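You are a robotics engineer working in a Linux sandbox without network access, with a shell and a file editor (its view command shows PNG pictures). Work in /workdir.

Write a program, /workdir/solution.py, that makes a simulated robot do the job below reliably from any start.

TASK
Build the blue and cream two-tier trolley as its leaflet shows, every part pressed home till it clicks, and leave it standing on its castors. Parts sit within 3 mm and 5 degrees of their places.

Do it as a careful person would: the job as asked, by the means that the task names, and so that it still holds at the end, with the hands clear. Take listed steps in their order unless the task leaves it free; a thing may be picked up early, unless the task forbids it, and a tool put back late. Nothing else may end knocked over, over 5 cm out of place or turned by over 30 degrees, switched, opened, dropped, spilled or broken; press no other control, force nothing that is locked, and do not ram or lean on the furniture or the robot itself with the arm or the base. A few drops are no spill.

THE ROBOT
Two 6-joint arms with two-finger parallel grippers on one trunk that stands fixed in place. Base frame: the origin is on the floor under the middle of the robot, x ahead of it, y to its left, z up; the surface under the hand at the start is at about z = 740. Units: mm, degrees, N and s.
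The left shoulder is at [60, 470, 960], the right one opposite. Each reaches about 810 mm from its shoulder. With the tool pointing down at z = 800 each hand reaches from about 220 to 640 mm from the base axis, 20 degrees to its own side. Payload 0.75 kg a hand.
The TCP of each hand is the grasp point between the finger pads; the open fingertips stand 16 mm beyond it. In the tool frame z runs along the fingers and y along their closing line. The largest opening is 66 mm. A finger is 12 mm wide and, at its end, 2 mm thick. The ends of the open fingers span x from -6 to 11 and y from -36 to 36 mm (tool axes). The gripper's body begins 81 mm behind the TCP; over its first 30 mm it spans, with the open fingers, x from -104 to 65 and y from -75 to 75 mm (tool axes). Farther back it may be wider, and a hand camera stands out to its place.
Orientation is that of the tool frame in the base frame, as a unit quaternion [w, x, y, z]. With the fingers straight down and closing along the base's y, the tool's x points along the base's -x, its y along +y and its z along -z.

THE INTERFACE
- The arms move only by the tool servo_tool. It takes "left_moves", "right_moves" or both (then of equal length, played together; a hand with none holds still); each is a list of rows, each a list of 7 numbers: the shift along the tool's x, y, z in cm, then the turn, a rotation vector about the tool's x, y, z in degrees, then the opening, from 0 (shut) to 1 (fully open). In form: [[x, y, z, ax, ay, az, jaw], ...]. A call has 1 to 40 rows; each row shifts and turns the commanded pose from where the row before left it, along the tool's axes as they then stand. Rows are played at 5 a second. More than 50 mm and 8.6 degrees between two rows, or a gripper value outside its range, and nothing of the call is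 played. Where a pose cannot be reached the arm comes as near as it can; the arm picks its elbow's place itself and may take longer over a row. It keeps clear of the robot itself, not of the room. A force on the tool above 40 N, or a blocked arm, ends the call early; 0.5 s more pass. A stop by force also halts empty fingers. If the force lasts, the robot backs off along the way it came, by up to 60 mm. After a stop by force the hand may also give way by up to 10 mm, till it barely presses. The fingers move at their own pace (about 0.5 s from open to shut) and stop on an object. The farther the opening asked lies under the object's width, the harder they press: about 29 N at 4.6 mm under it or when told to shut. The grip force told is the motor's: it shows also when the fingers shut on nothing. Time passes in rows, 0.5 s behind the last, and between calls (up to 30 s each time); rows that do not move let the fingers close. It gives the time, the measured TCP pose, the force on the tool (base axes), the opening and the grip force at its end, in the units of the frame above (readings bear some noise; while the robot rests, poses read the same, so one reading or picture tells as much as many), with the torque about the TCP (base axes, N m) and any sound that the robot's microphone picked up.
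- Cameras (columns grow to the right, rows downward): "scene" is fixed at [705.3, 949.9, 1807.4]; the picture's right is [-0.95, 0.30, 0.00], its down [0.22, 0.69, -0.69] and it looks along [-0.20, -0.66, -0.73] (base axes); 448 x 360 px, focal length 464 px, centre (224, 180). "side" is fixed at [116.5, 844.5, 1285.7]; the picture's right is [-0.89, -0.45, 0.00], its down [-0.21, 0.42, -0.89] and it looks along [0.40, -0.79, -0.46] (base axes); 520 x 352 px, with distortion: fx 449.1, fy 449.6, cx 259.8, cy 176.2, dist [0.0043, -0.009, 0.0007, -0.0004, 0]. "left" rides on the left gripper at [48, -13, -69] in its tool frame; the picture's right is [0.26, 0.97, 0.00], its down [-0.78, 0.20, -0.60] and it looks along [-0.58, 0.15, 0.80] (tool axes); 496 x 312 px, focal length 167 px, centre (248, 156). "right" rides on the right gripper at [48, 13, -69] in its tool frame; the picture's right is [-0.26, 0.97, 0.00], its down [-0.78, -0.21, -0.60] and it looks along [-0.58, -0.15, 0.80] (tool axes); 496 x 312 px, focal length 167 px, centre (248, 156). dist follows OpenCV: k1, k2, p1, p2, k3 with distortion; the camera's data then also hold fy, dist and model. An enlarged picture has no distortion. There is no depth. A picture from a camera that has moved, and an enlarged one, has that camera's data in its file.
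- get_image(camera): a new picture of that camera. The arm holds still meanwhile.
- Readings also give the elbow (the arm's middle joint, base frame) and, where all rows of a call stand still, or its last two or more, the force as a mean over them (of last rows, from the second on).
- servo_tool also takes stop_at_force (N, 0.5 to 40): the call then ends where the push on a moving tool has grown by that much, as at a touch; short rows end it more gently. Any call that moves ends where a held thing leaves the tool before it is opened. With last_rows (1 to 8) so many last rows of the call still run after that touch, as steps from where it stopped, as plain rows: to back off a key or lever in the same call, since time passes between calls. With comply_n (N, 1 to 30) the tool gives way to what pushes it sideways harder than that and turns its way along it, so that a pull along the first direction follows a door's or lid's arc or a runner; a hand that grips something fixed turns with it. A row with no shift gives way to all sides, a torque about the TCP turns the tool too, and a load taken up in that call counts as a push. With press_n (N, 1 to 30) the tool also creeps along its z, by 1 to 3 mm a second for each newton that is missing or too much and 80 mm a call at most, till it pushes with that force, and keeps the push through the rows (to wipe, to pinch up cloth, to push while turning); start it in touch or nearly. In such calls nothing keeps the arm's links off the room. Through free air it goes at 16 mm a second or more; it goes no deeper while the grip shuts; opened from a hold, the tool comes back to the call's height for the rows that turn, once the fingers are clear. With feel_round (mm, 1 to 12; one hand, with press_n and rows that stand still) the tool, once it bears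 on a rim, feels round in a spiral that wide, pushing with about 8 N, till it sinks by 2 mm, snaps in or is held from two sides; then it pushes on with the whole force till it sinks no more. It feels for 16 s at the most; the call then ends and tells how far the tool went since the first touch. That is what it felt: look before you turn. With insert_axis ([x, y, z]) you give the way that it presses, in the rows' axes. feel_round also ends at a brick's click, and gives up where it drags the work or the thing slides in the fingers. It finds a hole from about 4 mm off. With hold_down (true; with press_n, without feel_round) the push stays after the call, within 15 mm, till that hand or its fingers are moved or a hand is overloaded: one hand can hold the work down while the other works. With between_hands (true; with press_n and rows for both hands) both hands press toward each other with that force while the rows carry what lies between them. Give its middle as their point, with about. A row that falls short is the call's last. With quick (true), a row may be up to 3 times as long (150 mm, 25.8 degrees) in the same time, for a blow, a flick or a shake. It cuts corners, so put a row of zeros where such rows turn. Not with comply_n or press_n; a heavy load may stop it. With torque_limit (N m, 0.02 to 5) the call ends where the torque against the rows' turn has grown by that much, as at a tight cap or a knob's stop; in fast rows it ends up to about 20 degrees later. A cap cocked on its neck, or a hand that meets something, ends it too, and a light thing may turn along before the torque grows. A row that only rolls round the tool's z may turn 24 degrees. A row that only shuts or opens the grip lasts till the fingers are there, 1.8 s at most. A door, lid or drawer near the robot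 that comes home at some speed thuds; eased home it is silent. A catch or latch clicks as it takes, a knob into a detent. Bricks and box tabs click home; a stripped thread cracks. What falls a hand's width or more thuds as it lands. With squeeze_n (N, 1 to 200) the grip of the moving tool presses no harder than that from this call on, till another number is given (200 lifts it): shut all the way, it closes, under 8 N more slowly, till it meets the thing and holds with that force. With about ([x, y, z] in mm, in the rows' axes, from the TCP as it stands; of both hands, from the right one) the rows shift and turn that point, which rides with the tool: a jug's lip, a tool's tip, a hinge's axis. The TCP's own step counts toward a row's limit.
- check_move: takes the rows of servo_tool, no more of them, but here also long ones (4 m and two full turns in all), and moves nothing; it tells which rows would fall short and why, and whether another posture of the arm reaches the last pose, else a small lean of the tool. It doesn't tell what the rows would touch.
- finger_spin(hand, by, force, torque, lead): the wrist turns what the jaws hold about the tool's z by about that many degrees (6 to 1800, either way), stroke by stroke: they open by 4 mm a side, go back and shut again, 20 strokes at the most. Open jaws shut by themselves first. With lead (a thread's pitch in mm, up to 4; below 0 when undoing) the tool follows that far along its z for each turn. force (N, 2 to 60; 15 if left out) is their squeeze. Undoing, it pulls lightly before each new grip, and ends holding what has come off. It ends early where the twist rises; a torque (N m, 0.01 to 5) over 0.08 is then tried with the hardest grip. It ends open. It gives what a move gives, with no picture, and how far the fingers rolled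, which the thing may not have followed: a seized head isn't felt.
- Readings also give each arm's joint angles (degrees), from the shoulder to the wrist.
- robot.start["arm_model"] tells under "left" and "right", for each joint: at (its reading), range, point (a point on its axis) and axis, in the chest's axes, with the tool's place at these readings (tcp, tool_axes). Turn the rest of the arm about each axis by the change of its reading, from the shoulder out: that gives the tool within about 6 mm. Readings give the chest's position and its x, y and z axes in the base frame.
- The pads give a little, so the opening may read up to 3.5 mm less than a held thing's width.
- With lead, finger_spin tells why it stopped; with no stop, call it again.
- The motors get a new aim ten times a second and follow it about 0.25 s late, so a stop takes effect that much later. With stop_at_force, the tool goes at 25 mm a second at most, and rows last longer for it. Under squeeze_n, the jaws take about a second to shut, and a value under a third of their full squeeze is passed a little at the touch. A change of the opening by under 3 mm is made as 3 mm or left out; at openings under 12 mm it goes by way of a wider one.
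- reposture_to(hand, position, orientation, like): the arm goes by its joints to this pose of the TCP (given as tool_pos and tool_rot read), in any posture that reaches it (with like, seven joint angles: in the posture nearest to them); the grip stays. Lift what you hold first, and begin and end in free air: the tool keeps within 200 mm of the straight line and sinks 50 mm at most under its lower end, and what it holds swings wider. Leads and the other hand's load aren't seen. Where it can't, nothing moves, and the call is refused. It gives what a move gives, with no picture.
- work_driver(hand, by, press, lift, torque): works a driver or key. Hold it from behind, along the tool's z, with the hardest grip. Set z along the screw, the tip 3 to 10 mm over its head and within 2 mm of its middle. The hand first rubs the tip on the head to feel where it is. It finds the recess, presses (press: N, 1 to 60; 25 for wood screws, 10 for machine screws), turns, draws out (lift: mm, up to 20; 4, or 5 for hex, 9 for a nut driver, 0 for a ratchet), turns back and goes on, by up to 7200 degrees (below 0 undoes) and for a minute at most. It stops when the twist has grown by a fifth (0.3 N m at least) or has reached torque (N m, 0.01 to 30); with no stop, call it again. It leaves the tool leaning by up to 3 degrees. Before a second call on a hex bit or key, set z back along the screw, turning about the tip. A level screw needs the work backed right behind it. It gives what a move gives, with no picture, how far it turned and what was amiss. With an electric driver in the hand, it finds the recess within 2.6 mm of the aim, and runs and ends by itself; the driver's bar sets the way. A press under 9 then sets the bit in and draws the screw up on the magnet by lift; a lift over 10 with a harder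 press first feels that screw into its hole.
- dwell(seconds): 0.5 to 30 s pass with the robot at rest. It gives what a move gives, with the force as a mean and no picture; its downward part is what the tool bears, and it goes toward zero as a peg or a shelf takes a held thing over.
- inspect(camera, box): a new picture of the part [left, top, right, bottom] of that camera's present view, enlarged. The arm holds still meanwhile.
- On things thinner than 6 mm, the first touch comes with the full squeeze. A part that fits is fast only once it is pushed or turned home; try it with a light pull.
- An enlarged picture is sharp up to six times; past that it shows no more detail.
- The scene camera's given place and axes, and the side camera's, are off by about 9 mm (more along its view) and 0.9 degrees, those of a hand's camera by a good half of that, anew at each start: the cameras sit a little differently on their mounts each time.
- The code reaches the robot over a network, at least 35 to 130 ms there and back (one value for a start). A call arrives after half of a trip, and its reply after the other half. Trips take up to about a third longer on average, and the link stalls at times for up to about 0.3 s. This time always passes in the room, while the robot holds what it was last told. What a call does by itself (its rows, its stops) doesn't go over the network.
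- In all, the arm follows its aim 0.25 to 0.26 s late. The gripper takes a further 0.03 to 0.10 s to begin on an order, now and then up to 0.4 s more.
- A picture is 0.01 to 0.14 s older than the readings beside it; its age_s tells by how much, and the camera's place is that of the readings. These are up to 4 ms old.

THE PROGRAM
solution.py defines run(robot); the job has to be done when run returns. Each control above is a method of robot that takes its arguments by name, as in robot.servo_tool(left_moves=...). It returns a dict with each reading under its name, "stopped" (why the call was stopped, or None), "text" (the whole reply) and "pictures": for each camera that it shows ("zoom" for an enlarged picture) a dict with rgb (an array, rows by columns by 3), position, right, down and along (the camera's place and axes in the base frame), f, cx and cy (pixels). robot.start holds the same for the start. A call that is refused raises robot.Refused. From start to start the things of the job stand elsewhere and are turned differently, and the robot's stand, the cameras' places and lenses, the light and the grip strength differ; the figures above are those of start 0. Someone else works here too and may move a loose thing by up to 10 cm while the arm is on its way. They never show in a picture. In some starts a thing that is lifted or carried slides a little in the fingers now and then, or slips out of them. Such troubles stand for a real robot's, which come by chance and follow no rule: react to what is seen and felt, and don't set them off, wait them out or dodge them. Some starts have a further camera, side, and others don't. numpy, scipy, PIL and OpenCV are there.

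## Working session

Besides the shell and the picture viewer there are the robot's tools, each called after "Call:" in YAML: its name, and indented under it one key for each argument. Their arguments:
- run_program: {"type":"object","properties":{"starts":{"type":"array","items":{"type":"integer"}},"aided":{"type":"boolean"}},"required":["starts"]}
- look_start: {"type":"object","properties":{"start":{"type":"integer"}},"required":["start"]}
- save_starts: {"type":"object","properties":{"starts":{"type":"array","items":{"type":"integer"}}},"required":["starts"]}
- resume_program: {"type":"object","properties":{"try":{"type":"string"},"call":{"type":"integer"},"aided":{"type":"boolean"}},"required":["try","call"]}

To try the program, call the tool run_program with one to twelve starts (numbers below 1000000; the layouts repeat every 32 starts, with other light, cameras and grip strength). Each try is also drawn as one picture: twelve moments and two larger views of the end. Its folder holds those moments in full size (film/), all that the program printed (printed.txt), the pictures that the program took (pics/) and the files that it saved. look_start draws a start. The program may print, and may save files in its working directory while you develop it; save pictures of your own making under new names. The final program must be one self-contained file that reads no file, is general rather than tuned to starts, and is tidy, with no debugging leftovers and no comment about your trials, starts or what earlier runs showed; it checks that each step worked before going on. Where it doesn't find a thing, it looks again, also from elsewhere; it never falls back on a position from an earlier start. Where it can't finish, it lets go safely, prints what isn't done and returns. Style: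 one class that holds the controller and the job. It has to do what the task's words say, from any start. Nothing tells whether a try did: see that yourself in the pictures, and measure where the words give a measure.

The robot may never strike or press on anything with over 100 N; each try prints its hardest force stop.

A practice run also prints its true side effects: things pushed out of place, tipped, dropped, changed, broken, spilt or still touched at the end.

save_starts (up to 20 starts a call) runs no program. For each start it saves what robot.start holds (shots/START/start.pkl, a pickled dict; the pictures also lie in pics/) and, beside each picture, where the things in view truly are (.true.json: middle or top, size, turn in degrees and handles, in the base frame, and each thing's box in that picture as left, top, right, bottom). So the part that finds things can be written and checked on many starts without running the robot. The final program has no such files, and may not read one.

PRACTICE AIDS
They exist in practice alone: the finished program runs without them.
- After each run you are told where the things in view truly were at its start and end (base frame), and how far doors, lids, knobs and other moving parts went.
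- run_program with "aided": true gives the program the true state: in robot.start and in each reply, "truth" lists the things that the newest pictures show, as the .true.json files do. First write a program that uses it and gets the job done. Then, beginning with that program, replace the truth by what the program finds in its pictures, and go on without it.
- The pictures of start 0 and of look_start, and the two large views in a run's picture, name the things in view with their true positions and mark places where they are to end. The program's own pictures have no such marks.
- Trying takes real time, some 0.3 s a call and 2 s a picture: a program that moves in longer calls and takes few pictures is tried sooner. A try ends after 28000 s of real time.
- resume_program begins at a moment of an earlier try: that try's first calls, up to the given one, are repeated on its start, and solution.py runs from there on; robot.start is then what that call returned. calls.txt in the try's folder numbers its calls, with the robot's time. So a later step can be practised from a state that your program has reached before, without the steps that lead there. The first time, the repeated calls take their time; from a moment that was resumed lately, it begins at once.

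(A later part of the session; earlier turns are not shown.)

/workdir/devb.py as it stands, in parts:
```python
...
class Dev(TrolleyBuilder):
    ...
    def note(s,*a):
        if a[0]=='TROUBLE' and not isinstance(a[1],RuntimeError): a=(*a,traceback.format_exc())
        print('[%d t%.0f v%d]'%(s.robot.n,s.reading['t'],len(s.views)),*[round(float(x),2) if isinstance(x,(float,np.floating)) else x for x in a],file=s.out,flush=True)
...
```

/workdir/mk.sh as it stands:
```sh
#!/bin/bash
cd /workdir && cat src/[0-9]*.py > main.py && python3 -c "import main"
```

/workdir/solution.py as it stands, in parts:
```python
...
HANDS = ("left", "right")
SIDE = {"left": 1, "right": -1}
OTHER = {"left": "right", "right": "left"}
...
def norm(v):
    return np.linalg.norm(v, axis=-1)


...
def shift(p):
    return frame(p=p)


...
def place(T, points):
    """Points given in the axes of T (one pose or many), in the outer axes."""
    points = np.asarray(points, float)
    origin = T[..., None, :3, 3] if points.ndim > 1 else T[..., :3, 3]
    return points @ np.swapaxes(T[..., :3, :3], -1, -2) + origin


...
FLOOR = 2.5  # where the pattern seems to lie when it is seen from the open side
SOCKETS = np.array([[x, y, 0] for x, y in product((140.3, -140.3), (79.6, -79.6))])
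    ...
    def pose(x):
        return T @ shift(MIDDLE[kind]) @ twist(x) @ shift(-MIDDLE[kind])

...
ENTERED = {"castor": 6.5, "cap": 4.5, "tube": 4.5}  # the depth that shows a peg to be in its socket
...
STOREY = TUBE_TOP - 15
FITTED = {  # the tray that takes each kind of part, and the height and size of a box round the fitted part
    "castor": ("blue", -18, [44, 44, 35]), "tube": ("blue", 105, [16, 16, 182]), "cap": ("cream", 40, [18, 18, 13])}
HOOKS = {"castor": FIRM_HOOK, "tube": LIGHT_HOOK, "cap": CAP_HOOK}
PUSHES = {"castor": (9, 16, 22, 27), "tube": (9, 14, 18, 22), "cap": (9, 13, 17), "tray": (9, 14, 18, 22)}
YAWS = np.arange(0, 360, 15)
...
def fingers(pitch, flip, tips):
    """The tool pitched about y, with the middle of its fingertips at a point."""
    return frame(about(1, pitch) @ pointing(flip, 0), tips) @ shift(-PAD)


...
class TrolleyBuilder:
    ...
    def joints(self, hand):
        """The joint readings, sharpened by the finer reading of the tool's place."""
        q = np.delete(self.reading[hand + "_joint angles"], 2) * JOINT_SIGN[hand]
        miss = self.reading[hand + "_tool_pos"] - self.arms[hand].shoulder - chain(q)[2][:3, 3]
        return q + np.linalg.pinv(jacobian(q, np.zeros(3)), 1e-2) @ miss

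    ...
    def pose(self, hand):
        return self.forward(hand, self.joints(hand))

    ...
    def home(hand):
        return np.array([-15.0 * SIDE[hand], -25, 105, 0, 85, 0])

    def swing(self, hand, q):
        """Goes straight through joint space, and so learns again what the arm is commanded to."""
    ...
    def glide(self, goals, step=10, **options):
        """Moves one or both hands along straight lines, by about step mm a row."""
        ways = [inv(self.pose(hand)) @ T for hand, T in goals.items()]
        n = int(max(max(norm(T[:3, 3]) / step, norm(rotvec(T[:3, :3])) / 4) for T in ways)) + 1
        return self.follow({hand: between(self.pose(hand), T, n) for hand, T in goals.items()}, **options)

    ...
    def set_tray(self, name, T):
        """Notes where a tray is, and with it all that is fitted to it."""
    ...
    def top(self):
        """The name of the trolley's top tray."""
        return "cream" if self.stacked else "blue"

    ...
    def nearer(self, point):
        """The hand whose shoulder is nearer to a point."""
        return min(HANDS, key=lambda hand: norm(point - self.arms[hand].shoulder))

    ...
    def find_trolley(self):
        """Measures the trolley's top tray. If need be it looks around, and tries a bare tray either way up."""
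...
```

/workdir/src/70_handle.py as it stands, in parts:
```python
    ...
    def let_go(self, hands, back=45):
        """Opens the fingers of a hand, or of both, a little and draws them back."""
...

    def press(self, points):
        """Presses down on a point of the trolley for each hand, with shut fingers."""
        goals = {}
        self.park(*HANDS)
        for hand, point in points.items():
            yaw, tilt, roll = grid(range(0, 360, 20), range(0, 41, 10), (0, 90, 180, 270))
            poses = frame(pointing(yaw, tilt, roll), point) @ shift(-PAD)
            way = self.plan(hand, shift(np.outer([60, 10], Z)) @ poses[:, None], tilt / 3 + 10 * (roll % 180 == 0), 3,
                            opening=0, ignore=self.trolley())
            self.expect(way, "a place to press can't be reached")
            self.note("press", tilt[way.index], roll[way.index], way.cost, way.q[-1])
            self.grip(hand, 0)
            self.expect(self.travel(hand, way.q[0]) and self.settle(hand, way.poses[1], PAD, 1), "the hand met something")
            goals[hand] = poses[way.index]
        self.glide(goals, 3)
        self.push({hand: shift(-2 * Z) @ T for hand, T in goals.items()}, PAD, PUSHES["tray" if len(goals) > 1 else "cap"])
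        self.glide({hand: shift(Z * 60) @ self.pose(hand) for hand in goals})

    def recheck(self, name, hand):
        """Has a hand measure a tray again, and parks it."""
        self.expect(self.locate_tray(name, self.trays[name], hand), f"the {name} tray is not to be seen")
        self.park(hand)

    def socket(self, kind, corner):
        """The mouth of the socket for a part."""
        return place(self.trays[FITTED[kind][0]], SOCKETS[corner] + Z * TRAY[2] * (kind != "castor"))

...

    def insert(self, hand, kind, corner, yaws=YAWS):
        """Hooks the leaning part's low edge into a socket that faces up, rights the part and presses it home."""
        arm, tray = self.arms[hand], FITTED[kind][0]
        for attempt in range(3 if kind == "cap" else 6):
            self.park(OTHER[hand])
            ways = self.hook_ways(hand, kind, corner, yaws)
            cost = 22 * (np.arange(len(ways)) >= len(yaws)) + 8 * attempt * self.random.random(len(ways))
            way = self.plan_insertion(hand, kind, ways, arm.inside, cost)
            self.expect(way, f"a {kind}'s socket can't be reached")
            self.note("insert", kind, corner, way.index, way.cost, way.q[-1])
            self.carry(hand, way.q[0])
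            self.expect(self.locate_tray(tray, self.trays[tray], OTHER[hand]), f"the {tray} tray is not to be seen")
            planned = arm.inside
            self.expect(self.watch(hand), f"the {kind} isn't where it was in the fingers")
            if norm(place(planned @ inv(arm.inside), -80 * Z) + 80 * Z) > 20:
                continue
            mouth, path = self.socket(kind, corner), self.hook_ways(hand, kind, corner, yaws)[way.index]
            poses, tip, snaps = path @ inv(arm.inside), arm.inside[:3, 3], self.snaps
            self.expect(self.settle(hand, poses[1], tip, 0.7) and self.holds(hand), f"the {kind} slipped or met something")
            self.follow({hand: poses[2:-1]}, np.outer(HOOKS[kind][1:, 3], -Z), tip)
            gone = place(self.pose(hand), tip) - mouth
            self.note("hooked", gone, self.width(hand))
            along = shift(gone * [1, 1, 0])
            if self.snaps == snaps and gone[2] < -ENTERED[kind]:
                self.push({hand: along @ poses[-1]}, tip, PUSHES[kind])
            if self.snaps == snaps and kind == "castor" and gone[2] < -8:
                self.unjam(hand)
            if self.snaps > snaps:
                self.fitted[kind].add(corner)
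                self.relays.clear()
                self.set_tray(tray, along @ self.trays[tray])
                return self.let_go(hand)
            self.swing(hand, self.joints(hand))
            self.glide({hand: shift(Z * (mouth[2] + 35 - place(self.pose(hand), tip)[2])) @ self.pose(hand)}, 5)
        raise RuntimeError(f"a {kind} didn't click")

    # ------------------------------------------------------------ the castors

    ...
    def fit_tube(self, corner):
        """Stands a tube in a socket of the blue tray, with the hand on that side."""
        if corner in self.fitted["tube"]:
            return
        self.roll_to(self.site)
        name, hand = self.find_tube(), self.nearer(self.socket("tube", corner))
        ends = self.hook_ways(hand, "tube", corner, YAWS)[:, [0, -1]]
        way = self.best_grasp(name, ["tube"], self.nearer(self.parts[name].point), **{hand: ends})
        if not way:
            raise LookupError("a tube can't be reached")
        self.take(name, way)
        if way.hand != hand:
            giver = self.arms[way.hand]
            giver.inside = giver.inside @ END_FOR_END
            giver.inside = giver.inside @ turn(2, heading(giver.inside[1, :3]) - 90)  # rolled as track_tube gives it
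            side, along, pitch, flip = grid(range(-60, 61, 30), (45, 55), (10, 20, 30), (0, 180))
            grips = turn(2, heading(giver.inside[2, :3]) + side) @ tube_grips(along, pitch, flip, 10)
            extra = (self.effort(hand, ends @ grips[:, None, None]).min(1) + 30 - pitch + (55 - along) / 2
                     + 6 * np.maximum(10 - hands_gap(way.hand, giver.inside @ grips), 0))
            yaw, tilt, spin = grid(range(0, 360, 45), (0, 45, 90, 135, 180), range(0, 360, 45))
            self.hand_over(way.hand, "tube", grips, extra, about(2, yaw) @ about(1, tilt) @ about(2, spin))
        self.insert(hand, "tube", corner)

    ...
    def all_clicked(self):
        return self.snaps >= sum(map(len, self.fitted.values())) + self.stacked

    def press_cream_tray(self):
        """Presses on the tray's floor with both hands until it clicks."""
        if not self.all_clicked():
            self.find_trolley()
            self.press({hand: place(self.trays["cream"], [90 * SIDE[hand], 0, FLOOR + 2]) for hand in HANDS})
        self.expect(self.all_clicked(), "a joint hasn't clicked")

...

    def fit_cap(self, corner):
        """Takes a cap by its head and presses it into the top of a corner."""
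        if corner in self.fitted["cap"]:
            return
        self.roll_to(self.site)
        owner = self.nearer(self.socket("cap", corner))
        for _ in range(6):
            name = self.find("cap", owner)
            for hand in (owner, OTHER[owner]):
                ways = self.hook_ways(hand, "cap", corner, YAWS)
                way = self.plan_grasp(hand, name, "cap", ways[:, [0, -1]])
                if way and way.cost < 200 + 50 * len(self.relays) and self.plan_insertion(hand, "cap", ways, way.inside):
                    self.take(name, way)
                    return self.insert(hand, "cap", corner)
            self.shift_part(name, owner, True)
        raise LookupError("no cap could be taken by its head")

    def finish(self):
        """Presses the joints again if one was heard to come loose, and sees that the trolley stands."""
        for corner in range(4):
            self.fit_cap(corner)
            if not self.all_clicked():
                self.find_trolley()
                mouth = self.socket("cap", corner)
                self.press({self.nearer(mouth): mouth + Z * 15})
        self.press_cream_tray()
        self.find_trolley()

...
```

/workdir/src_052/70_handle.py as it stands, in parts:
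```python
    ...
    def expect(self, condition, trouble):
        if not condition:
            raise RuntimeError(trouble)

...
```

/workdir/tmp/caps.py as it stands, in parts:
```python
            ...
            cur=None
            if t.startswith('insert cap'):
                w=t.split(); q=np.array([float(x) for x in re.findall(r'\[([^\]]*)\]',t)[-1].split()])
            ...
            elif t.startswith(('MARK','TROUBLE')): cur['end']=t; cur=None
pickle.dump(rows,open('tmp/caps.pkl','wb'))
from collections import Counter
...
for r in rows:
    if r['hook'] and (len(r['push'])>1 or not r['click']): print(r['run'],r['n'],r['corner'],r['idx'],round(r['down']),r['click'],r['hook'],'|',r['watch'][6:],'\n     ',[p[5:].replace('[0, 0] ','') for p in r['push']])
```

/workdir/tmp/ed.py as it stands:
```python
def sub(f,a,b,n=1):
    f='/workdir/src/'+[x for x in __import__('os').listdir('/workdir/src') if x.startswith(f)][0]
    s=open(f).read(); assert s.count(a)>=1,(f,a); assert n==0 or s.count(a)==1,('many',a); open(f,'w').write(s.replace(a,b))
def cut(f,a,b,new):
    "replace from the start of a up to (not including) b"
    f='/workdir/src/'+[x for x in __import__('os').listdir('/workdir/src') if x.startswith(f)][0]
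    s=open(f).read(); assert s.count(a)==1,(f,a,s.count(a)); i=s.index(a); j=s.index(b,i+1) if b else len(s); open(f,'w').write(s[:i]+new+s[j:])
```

```bash
cd /workdir; sed -e 's/insert cap/insert tube/' -e "s#tmp/caps.pkl#tmp/tubes.pkl#" -e "s/if r\['hook'\] and (len(r\['push'\])>1 or not r\['click'\])/if r['hook'] and not r['click']/" tmp/caps.py > tmp/tubes.py; ./py tmp/tubes.py | cut -c1-260; for r in 066_start129:1055:1135 068_start148:1135:1215 065_start117:1175:1230; do IFS=: read a b c <<< $r; awk -v b=$b -v c=$c -F'[][ ]' '$2>=b && $2<=c' runs/$a/notes.txt | grep -E "tray cream|TROUBLE|MARK|TEXT" | cut -c1-130; echo; done; grep -n "def call" -A22 src/50_control.py | cut -c1-150
```

```text
447 Counter({(False, 0, False): 187, (True, 1, True): 149, (True, 2, True): 92, (True, 0, False): 19})
(array([ 1,  2, 41, 35, 91, 90,  0,  0]), array([ 0, 10, 15, 20, 25, 30, 40, 50, 90]))
061_start26 786 2 9 31 False hooked [ 4.18 -1.03  0.83] 10.5 | tube 3 0.49 [-0.51 -1.5   0.86] [-0.   -0.93  0.  ] 
      []
061_start26 809 2 9 32 False hooked [ 3.56 -1.1   1.17] 10.8 | tube 3 0.52 [-0.17  0.5  -0.68] [ 0.    0.46 -0.  ] 
      []
061_start27 844 3 16 30 False hooked [ 2.56 -0.73  1.05] 10.6 | tube 3 0.58 [ 3.17 -1.    0.44] [ 0. -0. -0.] 
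      []
061_start27 863 3 16 30 False hooked [ 2.66 -0.64  1.36] 10.6 | tube 3 0.6 [ 0.68 -0.5   0.17] [-0.   0.5  0. ] 
      []
065_start85 787 3 6 32 False hooked [ 0.59 -1.57 -3.05] 10.7 | tube 3 0.53 [-0.43 -0.5  -0.25] [-0. -0.  0.] 
      []
065_start93 768 3 7 30 False hooked [ 3.57 -0.04  1.79] 10.8 | tube 3 0.39 [-1.8   0.5   0.08] [-0.  0. -0.] 
      []
065_start93 789 3 7 30 False hooked [ 5.29 -0.91  1.6 ] 10.8 | tube 3 0.4 [ 0.52 -0.5  -0.86] [-0.  0.  0.] 
      []
066_start132 766 3 18 29 False hooked [ 1.22 -1.67 -3.41] 10.6 | tube 3 0.56 [ 3.34  2.   -0.19] [ 0.    0.47 -0.  ] 
      []
066_start135 672 3 7 28 False hooked [ 2.3  -1.48 -3.78] 10.5 | tube 3 0.37 [0. 0. 0.] [ 0.  0. -0.] 
      []
067_start137 693 3 19 27 False hooked [3.4  0.02 1.92] 10.5 | tube 3 0.45 [ 3.34  1.   -0.17] [0.   0.49 0.  ] 
      []
067_start137 850 1 6 31 False hooked [4.07 1.7  2.04] 10.9 | tube 3 0.53 [ 2.67  2.5  -0.36] [ 0.  0. -0.] 
      []
067_start163 859 3 19 32 False hooked [ 3.55 -3.43 -0.37] 10.4 | tube 3 0.53 [ 0.88  1.   -0.48] [ 0.  0. -0.] 
      []
068_start147 899 0 13 31 False hooked [-1.03 -0.43 -3.42] 10.7 | tube 3 0.5 [ 0.63  1.   -0.92] [ 0.   -0.49 -0.  ] 
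      []
068_start149 966 1 7 27 False hooked [ 2.39  2.34 -0.82] 10.8 | tube 3 0.51 [ 1.12  1.5  -0.06] [-0.   -0.56 -0.  ] 
      []
068_start174 1053 1 6 19 False hooked [ 1.9  -0.14  0.61] 10.8 | tube 3 0.52 [0.98 1.5  1.24] [ 0.   0.5 -0. ] 
      []
069_start154 723 3 6 30 False hooked [ 0.49 -1.36 -4.12] 10.6 | tube 3 0.47 [-3.77 -1.5  -0.45] [ 0.   -0.45 -0.  ] 
      []
069_start155 955 2 20 28 False hooked [ 1.52 -1.9  -4.18] 10.4 | tube 3 0.31 [ 1.04  2.5  -2.26] [ 0.   -0.46 -0.  ] 
      []
072_start167 841 3 7 25 False hooked [ 3.3  -0.91 -2.66] 8.8 | tube 3 0.44 [-1.11 -0.5   0.  ] [-0.   -0.45 -0.  ] 
      []
072_start169 726 3 19 29 False hooked [ 3.79 -0.02  2.53] 10.4 | tube 3 0.44 [ 3.33  1.   -0.26] [ 0.    0.48 -0.  ] 
      []
[1069 t1506 v181] tray cream 113 [457.32  14.63 960.12] [-0. -0.  1.] 89.59
[1090 t1536 v184] tray cream 110 [454.71  10.82 960.09] [-0. -0.  1.] 89.14
[1113 t1568 v187] tray cream 111 [453.16   5.01 960.3 ] [-0. -0.  1.] 89.42
[1133 t1596 v189] TROUBLE a cap didn't click

[1152 t1644 v204] tray cream 106 [511.    -1.11 959.84] [-0. -0.  1.] 88.4
[1174 t1675 v207] tray cream 113 [506.61   1.26 959.99] [-0.  0.  1.] 88.54
[1199 t1711 v210] tray cream 112 [503.1    3.01 960.06] [-0. -0.  1.] 89.09

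[1188 t1753 v206] tray cream 112 [503.4  -72.8  959.47] [-0. -0.  1.] 89.53
[1209 t1783 v209] tray cream 123 [496.95 -75.25 959.64] [0. 0. 1.] 90.54
[1225 t1806 v211] TEXT ['heard: snap']
[1228 t1811 v211] MARK cap 3 12

32:    def call(self, control, **arguments):
33-        self.reading = getattr(self.robot, control)(**arguments)
34-        for line in self.reading["text"].splitlines():
35-            if line.startswith("heard"):
36-                self.snaps += line.count("snap") + line.count("click") - line.count("pop")
37-        return not self.reading["stopped"]
38-
39-    def joints(self, hand):
40-        """The joint readings, sharpened by the finer reading of the tool's place."""
41-        q = np.delete(self.reading[hand + "_joint angles"], 2) * JOINT_SIGN[hand]
42-        miss = self.reading[hand + "_tool_pos"] - self.arms[hand].shoulder - chain(q)[2][:3, 3]
43-        return q + np.linalg.pinv(jacobian(q, np.zeros(3)), 1e-2) @ miss
44-
45-    def forward(self, hand, q):
46-        arm = self.arms[hand]
47-        return arm.base @ chain(q + arm.offsets)[2]
48-
49-    def pose(self, hand):
50-        return self.forward(hand, self.joints(hand))
51-
52-    def width(self, hand):
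53-        return self.reading[hand + "_grip_width"]
54-
```

```bash
cd /workdir; grep -n "def roll_to" -A10 src/70_handle.py | cut -c1-150; grep -n "def set_tray" -A22 src/60_survey.py | cut -c1-150; grep -n "def top" -A4 src/*.py; cat ed.py tmp/ed.py 2>/dev/null | head -30; cat tmp/wrapper.py
```

```text
589:    def roll_to(self, site):
590-        """Measures the trolley; if it is far from a site, pinches its near wall and rolls it there."""
591-        name = self.top()
592-        goal = site @ shift(Z * STOREY * self.stacked)
593-        self.find_trolley()
594-        if norm(place(self.trays[name], SOCKETS) - place(goal, SOCKETS)).max() < 45:
595-            return
596-        self.park(*HANDS)
597-        tray, hand = self.trays[name], self.nearer(self.trays[name][:3, 3] + goal[:3, 3] * Y)
598-        grips, extra = long_wall_grips()
599-        extra = extra + self.effort(hand, between(tray, goal, 4) @ grips[:, None])
88:    def set_tray(self, name, T):
89-        """Notes where a tray is, and with it all that is fitted to it."""
90-        poses = {name: T}
91-        if self.stacked:
92-            poses = {"blue": T @ shift(-Z * STOREY * (name == "cream")), "cream": T @ shift(Z * STOREY * (name == "blue"))}
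93-        self.trays.update(poses)
94-        for name, T in poses.items():
95-            self.solids[name] = tray_box(T)
96-            for (kind, (tray, height, size)), corner in product(FITTED.items(), range(4)):
97-                self.solids.pop(f"{name} {kind} {corner}", None)
98-                if tray == name and corner in self.fitted[kind]:
99-                    self.solids[f"{name} {kind} {corner}"] = box(T @ shift(SOCKETS[corner] + Z * height), size)
100-
101-    def trolley(self):
102-        """The names of the solids that make up the trolley so far."""
103-        return [name for name in self.solids if name.split()[0] in ("blue", "cream")[:1 + self.stacked]]
104-
105-    def top(self):
106-        """The name of the trolley's top tray."""
107-        return "cream" if self.stacked else "blue"
108-
109-    def ground(self, tray):
110-        """The height of a tray's floor; without a tray, of the table."""
src/60_survey.py:105:    def top(self):
src/60_survey.py-106-        """The name of the trolley's top tray."""
src/60_survey.py-107-        return "cream" if self.stacked else "blue"
src/60_survey.py-108-
src/60_survey.py-109-    def ground(self, tray):
def sub(f,a,b,n=1):
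    f='/workdir/src/'+[x for x in __import__('os').listdir('/workdir/src') if x.startswith(f)][0]
    s=open(f).read(); assert s.count(a)>=1,(f,a); assert n==0 or s.count(a)==1,('many',a); open(f,'w').write(s.replace(a,b))
def cut(f,a,b,new):
    "replace from the start of a up to (not including) b"
    f='/workdir/src/'+[x for x in __import__('os').listdir('/workdir/src') if x.startswith(f)][0]
    s=open(f).read(); assert s.count(a)==1,(f,a,s.count(a)); i=s.index(a); j=s.index(b,i+1) if b else len(s); open(f,'w').write(s[:i]+new+s[j:])
import sys; sys.path.insert(0,'/workdir')
from devb import *
def run(robot): go(robot,Dev.build,Dev)
```

```bash
cd /workdir; ./py - <<'E'
from ed import *
sub('70','''    def insert(self, hand, kind, corner, yaws=YAWS):
        """Hooks the leaning part's low edge into a socket that faces up, rights the part and presses it home."""
''','''    def stands_in(self, hand, kind, corner):
        """Whether a held part's peg is in its socket, by a new look at the tray."""
        self.recheck(FITTED[kind][0], OTHER[hand])
        gone = place(self.pose(hand), self.arms[hand].inside[:3, 3]) - self.socket(kind, corner)
        self.note("stands in", gone)
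        return norm(gone[:2]) < 7 and gone[2] < -ENTERED[kind]

    def insert(self, hand, kind, corner, yaws=YAWS):
        """Hooks the leaning part's low edge into a socket that faces up, rights the part and presses it home.

        A cap that goes in without a click is left standing there, to be pressed from above.
        """
''')
sub('70','''            planned = arm.inside
''','''            self.expect(kind == "castor" or self.astray(self.site) < 60, "the trolley has rolled away")
            planned = arm.inside
''')
cut('70','''            if self.snaps > snaps:
                self.fitted[kind].add(corner)''','''            self.glide({hand: shift(Z * (mouth[2] + 35''','''            if self.snaps > snaps:
                self.set_tray(tray, along @ self.trays[tray])
            else:
                self.swing(hand, self.joints(hand))
            if self.snaps > snaps or kind == "cap" and self.stands_in(hand, kind, corner):
                self.fitted[kind].add(corner)
                self.relays.clear()
                self.set_tray(tray, self.trays[tray])
                return self.let_go(hand)
''')
sub('70','''    def roll_to(self, site):
        """Measures the trolley; if it is far from a site, pinches its near wall and rolls it there."""
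        name = self.top()
        goal = site @ shift(Z * STOREY * self.stacked)
        self.find_trolley()
        if norm(place(self.trays[name], SOCKETS) - place(goal, SOCKETS)).max() < 45:
            return
''','''    def astray(self, site):
        """How far the trolley's corners are, at most, from where they would stand at a site."""
        return norm(place(self.trays["blue"], SOCKETS) - place(site, SOCKETS)).max()

    def roll_to(self, site):
        """Measures the trolley; if it is far from a site, pinches its near wall and rolls it there."""
        name, goal = self.top(), site @ shift(Z * STOREY * self.stacked)
        self.find_trolley()
        if self.astray(site) < 45:
            return
''')
cut('70','''    def fit_cap(self, corner):''','''        self.roll_to(self.site)
        owner''','''    def place_cap(self, corner):
        """Takes a cap by its head and puts it into the top of a corner."""
''')
cut('70','''    def finish(self):''','''        self.press_cream_tray()
        self.find_trolley()''','''    def fit_cap(self, corner):
        """Puts a cap in; if a click is then still missing, presses on its head."""
        if corner not in self.fitted["cap"]:
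            self.place_cap(corner)
        if not self.all_clicked():
            self.roll_to(self.site)
            mouth = self.socket("cap", corner)
            self.press({self.nearer(mouth): mouth + Z * 15}, PUSHES["head"])

    def finish(self):
        """Presses the joints again if one hasn't clicked or was heard to come loose, and sees that the trolley stands."""
        for corner in range(4):
            self.fit_cap(corner)
''')
sub('70','''    def press(self, points):
        """Presses down on a point of the trolley for each hand, with shut fingers."""''','''    def press(self, points, forces):
        """Presses ever harder down on a point of the trolley for each hand, with shut fingers."""''')
sub('70','''PAD, PUSHES["tray" if len(goals) > 1 else "cap"])''','''PAD, forces)''')
sub('70','''            self.press({hand: place(self.trays["cream"], [90 * SIDE[hand], 0, FLOOR + 2]) for hand in HANDS})''','''            points = {hand: place(self.trays["cream"], [90 * SIDE[hand], 0, FLOOR + 2]) for hand in HANDS}
            self.press(points, PUSHES["tray"])''')
sub('30','''"cap": (9, 13, 17), "tray": (9, 14, 18, 22)}''','''"cap": (9, 13), "head": (9, 13, 17), "tray": (9, 14, 18, 22)}''')
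E
cat >> devb.py <<'E'
class Thumb(Dev):
    "gives caps no push in the fingers, to practise pressing them from above"
    def push(s,goals,point,forces):
        if forces==PUSHES['cap']: forces=(3,)
        return super().push(goals,point,forces)
E
grep -n "self.press(" src/*.py; ./mk.sh; sed -n '/def insert/,/didn.t click/p' src/70_handle.py | tail -22; sed 's/Dev.build,Dev/Dev.build,Thumb/' tmp/wrapper.py > solution.py; cat solution.py
```

```text
src/70_handle.py:784:            self.press(points, PUSHES["tray"])
src/70_handle.py:822:            self.press({self.nearer(mouth): mouth + Z * 15}, PUSHES["head"])
            mouth, path = self.socket(kind, corner), self.hook_ways(hand, kind, corner, yaws)[way.index]
            poses, tip, snaps = path @ inv(arm.inside), arm.inside[:3, 3], self.snaps
            self.expect(self.settle(hand, poses[1], tip, 0.7) and self.holds(hand), f"the {kind} slipped or met something")
            self.follow({hand: poses[2:-1]}, np.outer(HOOKS[kind][1:, 3], -Z), tip)
            gone = place(self.pose(hand), tip) - mouth
            self.note("hooked", gone, self.width(hand))
            along = shift(gone * [1, 1, 0])
            if self.snaps == snaps and gone[2] < -ENTERED[kind]:
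                self.push({hand: along @ poses[-1]}, tip, PUSHES[kind])
            if self.snaps == snaps and kind == "castor" and gone[2] < -8:
                self.unjam(hand)
            if self.snaps > snaps:
                self.set_tray(tray, along @ self.trays[tray])
            else:
                self.swing(hand, self.joints(hand))
            if self.snaps > snaps or kind == "cap" and self.stands_in(hand, kind, corner):
                self.fitted[kind].add(corner)
                self.relays.clear()
                self.set_tray(tray, self.trays[tray])
                return self.let_go(hand)
            self.glide({hand: shift(Z * (mouth[2] + 35 - place(self.pose(hand), tip)[2])) @ self.pose(hand)}, 5)
        raise RuntimeError(f"a {kind} didn't click")
import sys; sys.path.insert(0,'/workdir')
from devb import *
def run(robot): go(robot,Dev.build,Thumb)
```

```bash
cd /workdir; ./py - <<'E'
from ed import *
sub('70','''            if self.snaps > snaps:
                self.set_tray(tray, along @ self.trays[tray])
            else:
                self.swing(hand, self.joints(hand))
''','''            if self.snaps == snaps:
                self.swing(hand, self.joints(hand))
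''')
sub('70','''                self.set_tray(tray, self.trays[tray])
                return self.let_go(hand)''','''                self.set_tray(tray, along @ self.trays[tray])
                return self.let_go(hand)''')
E
./mk.sh; cat rep.sh
```

```text
#!/bin/bash
# rep.sh RUN [regex] [width]
for d in /workdir/runs/$1_start*; do echo "== $(basename $d)"; grep -E "${2:-TROUBLE|Error|real}" $d/notes.txt | cut -c1-${3:-110}; done
```

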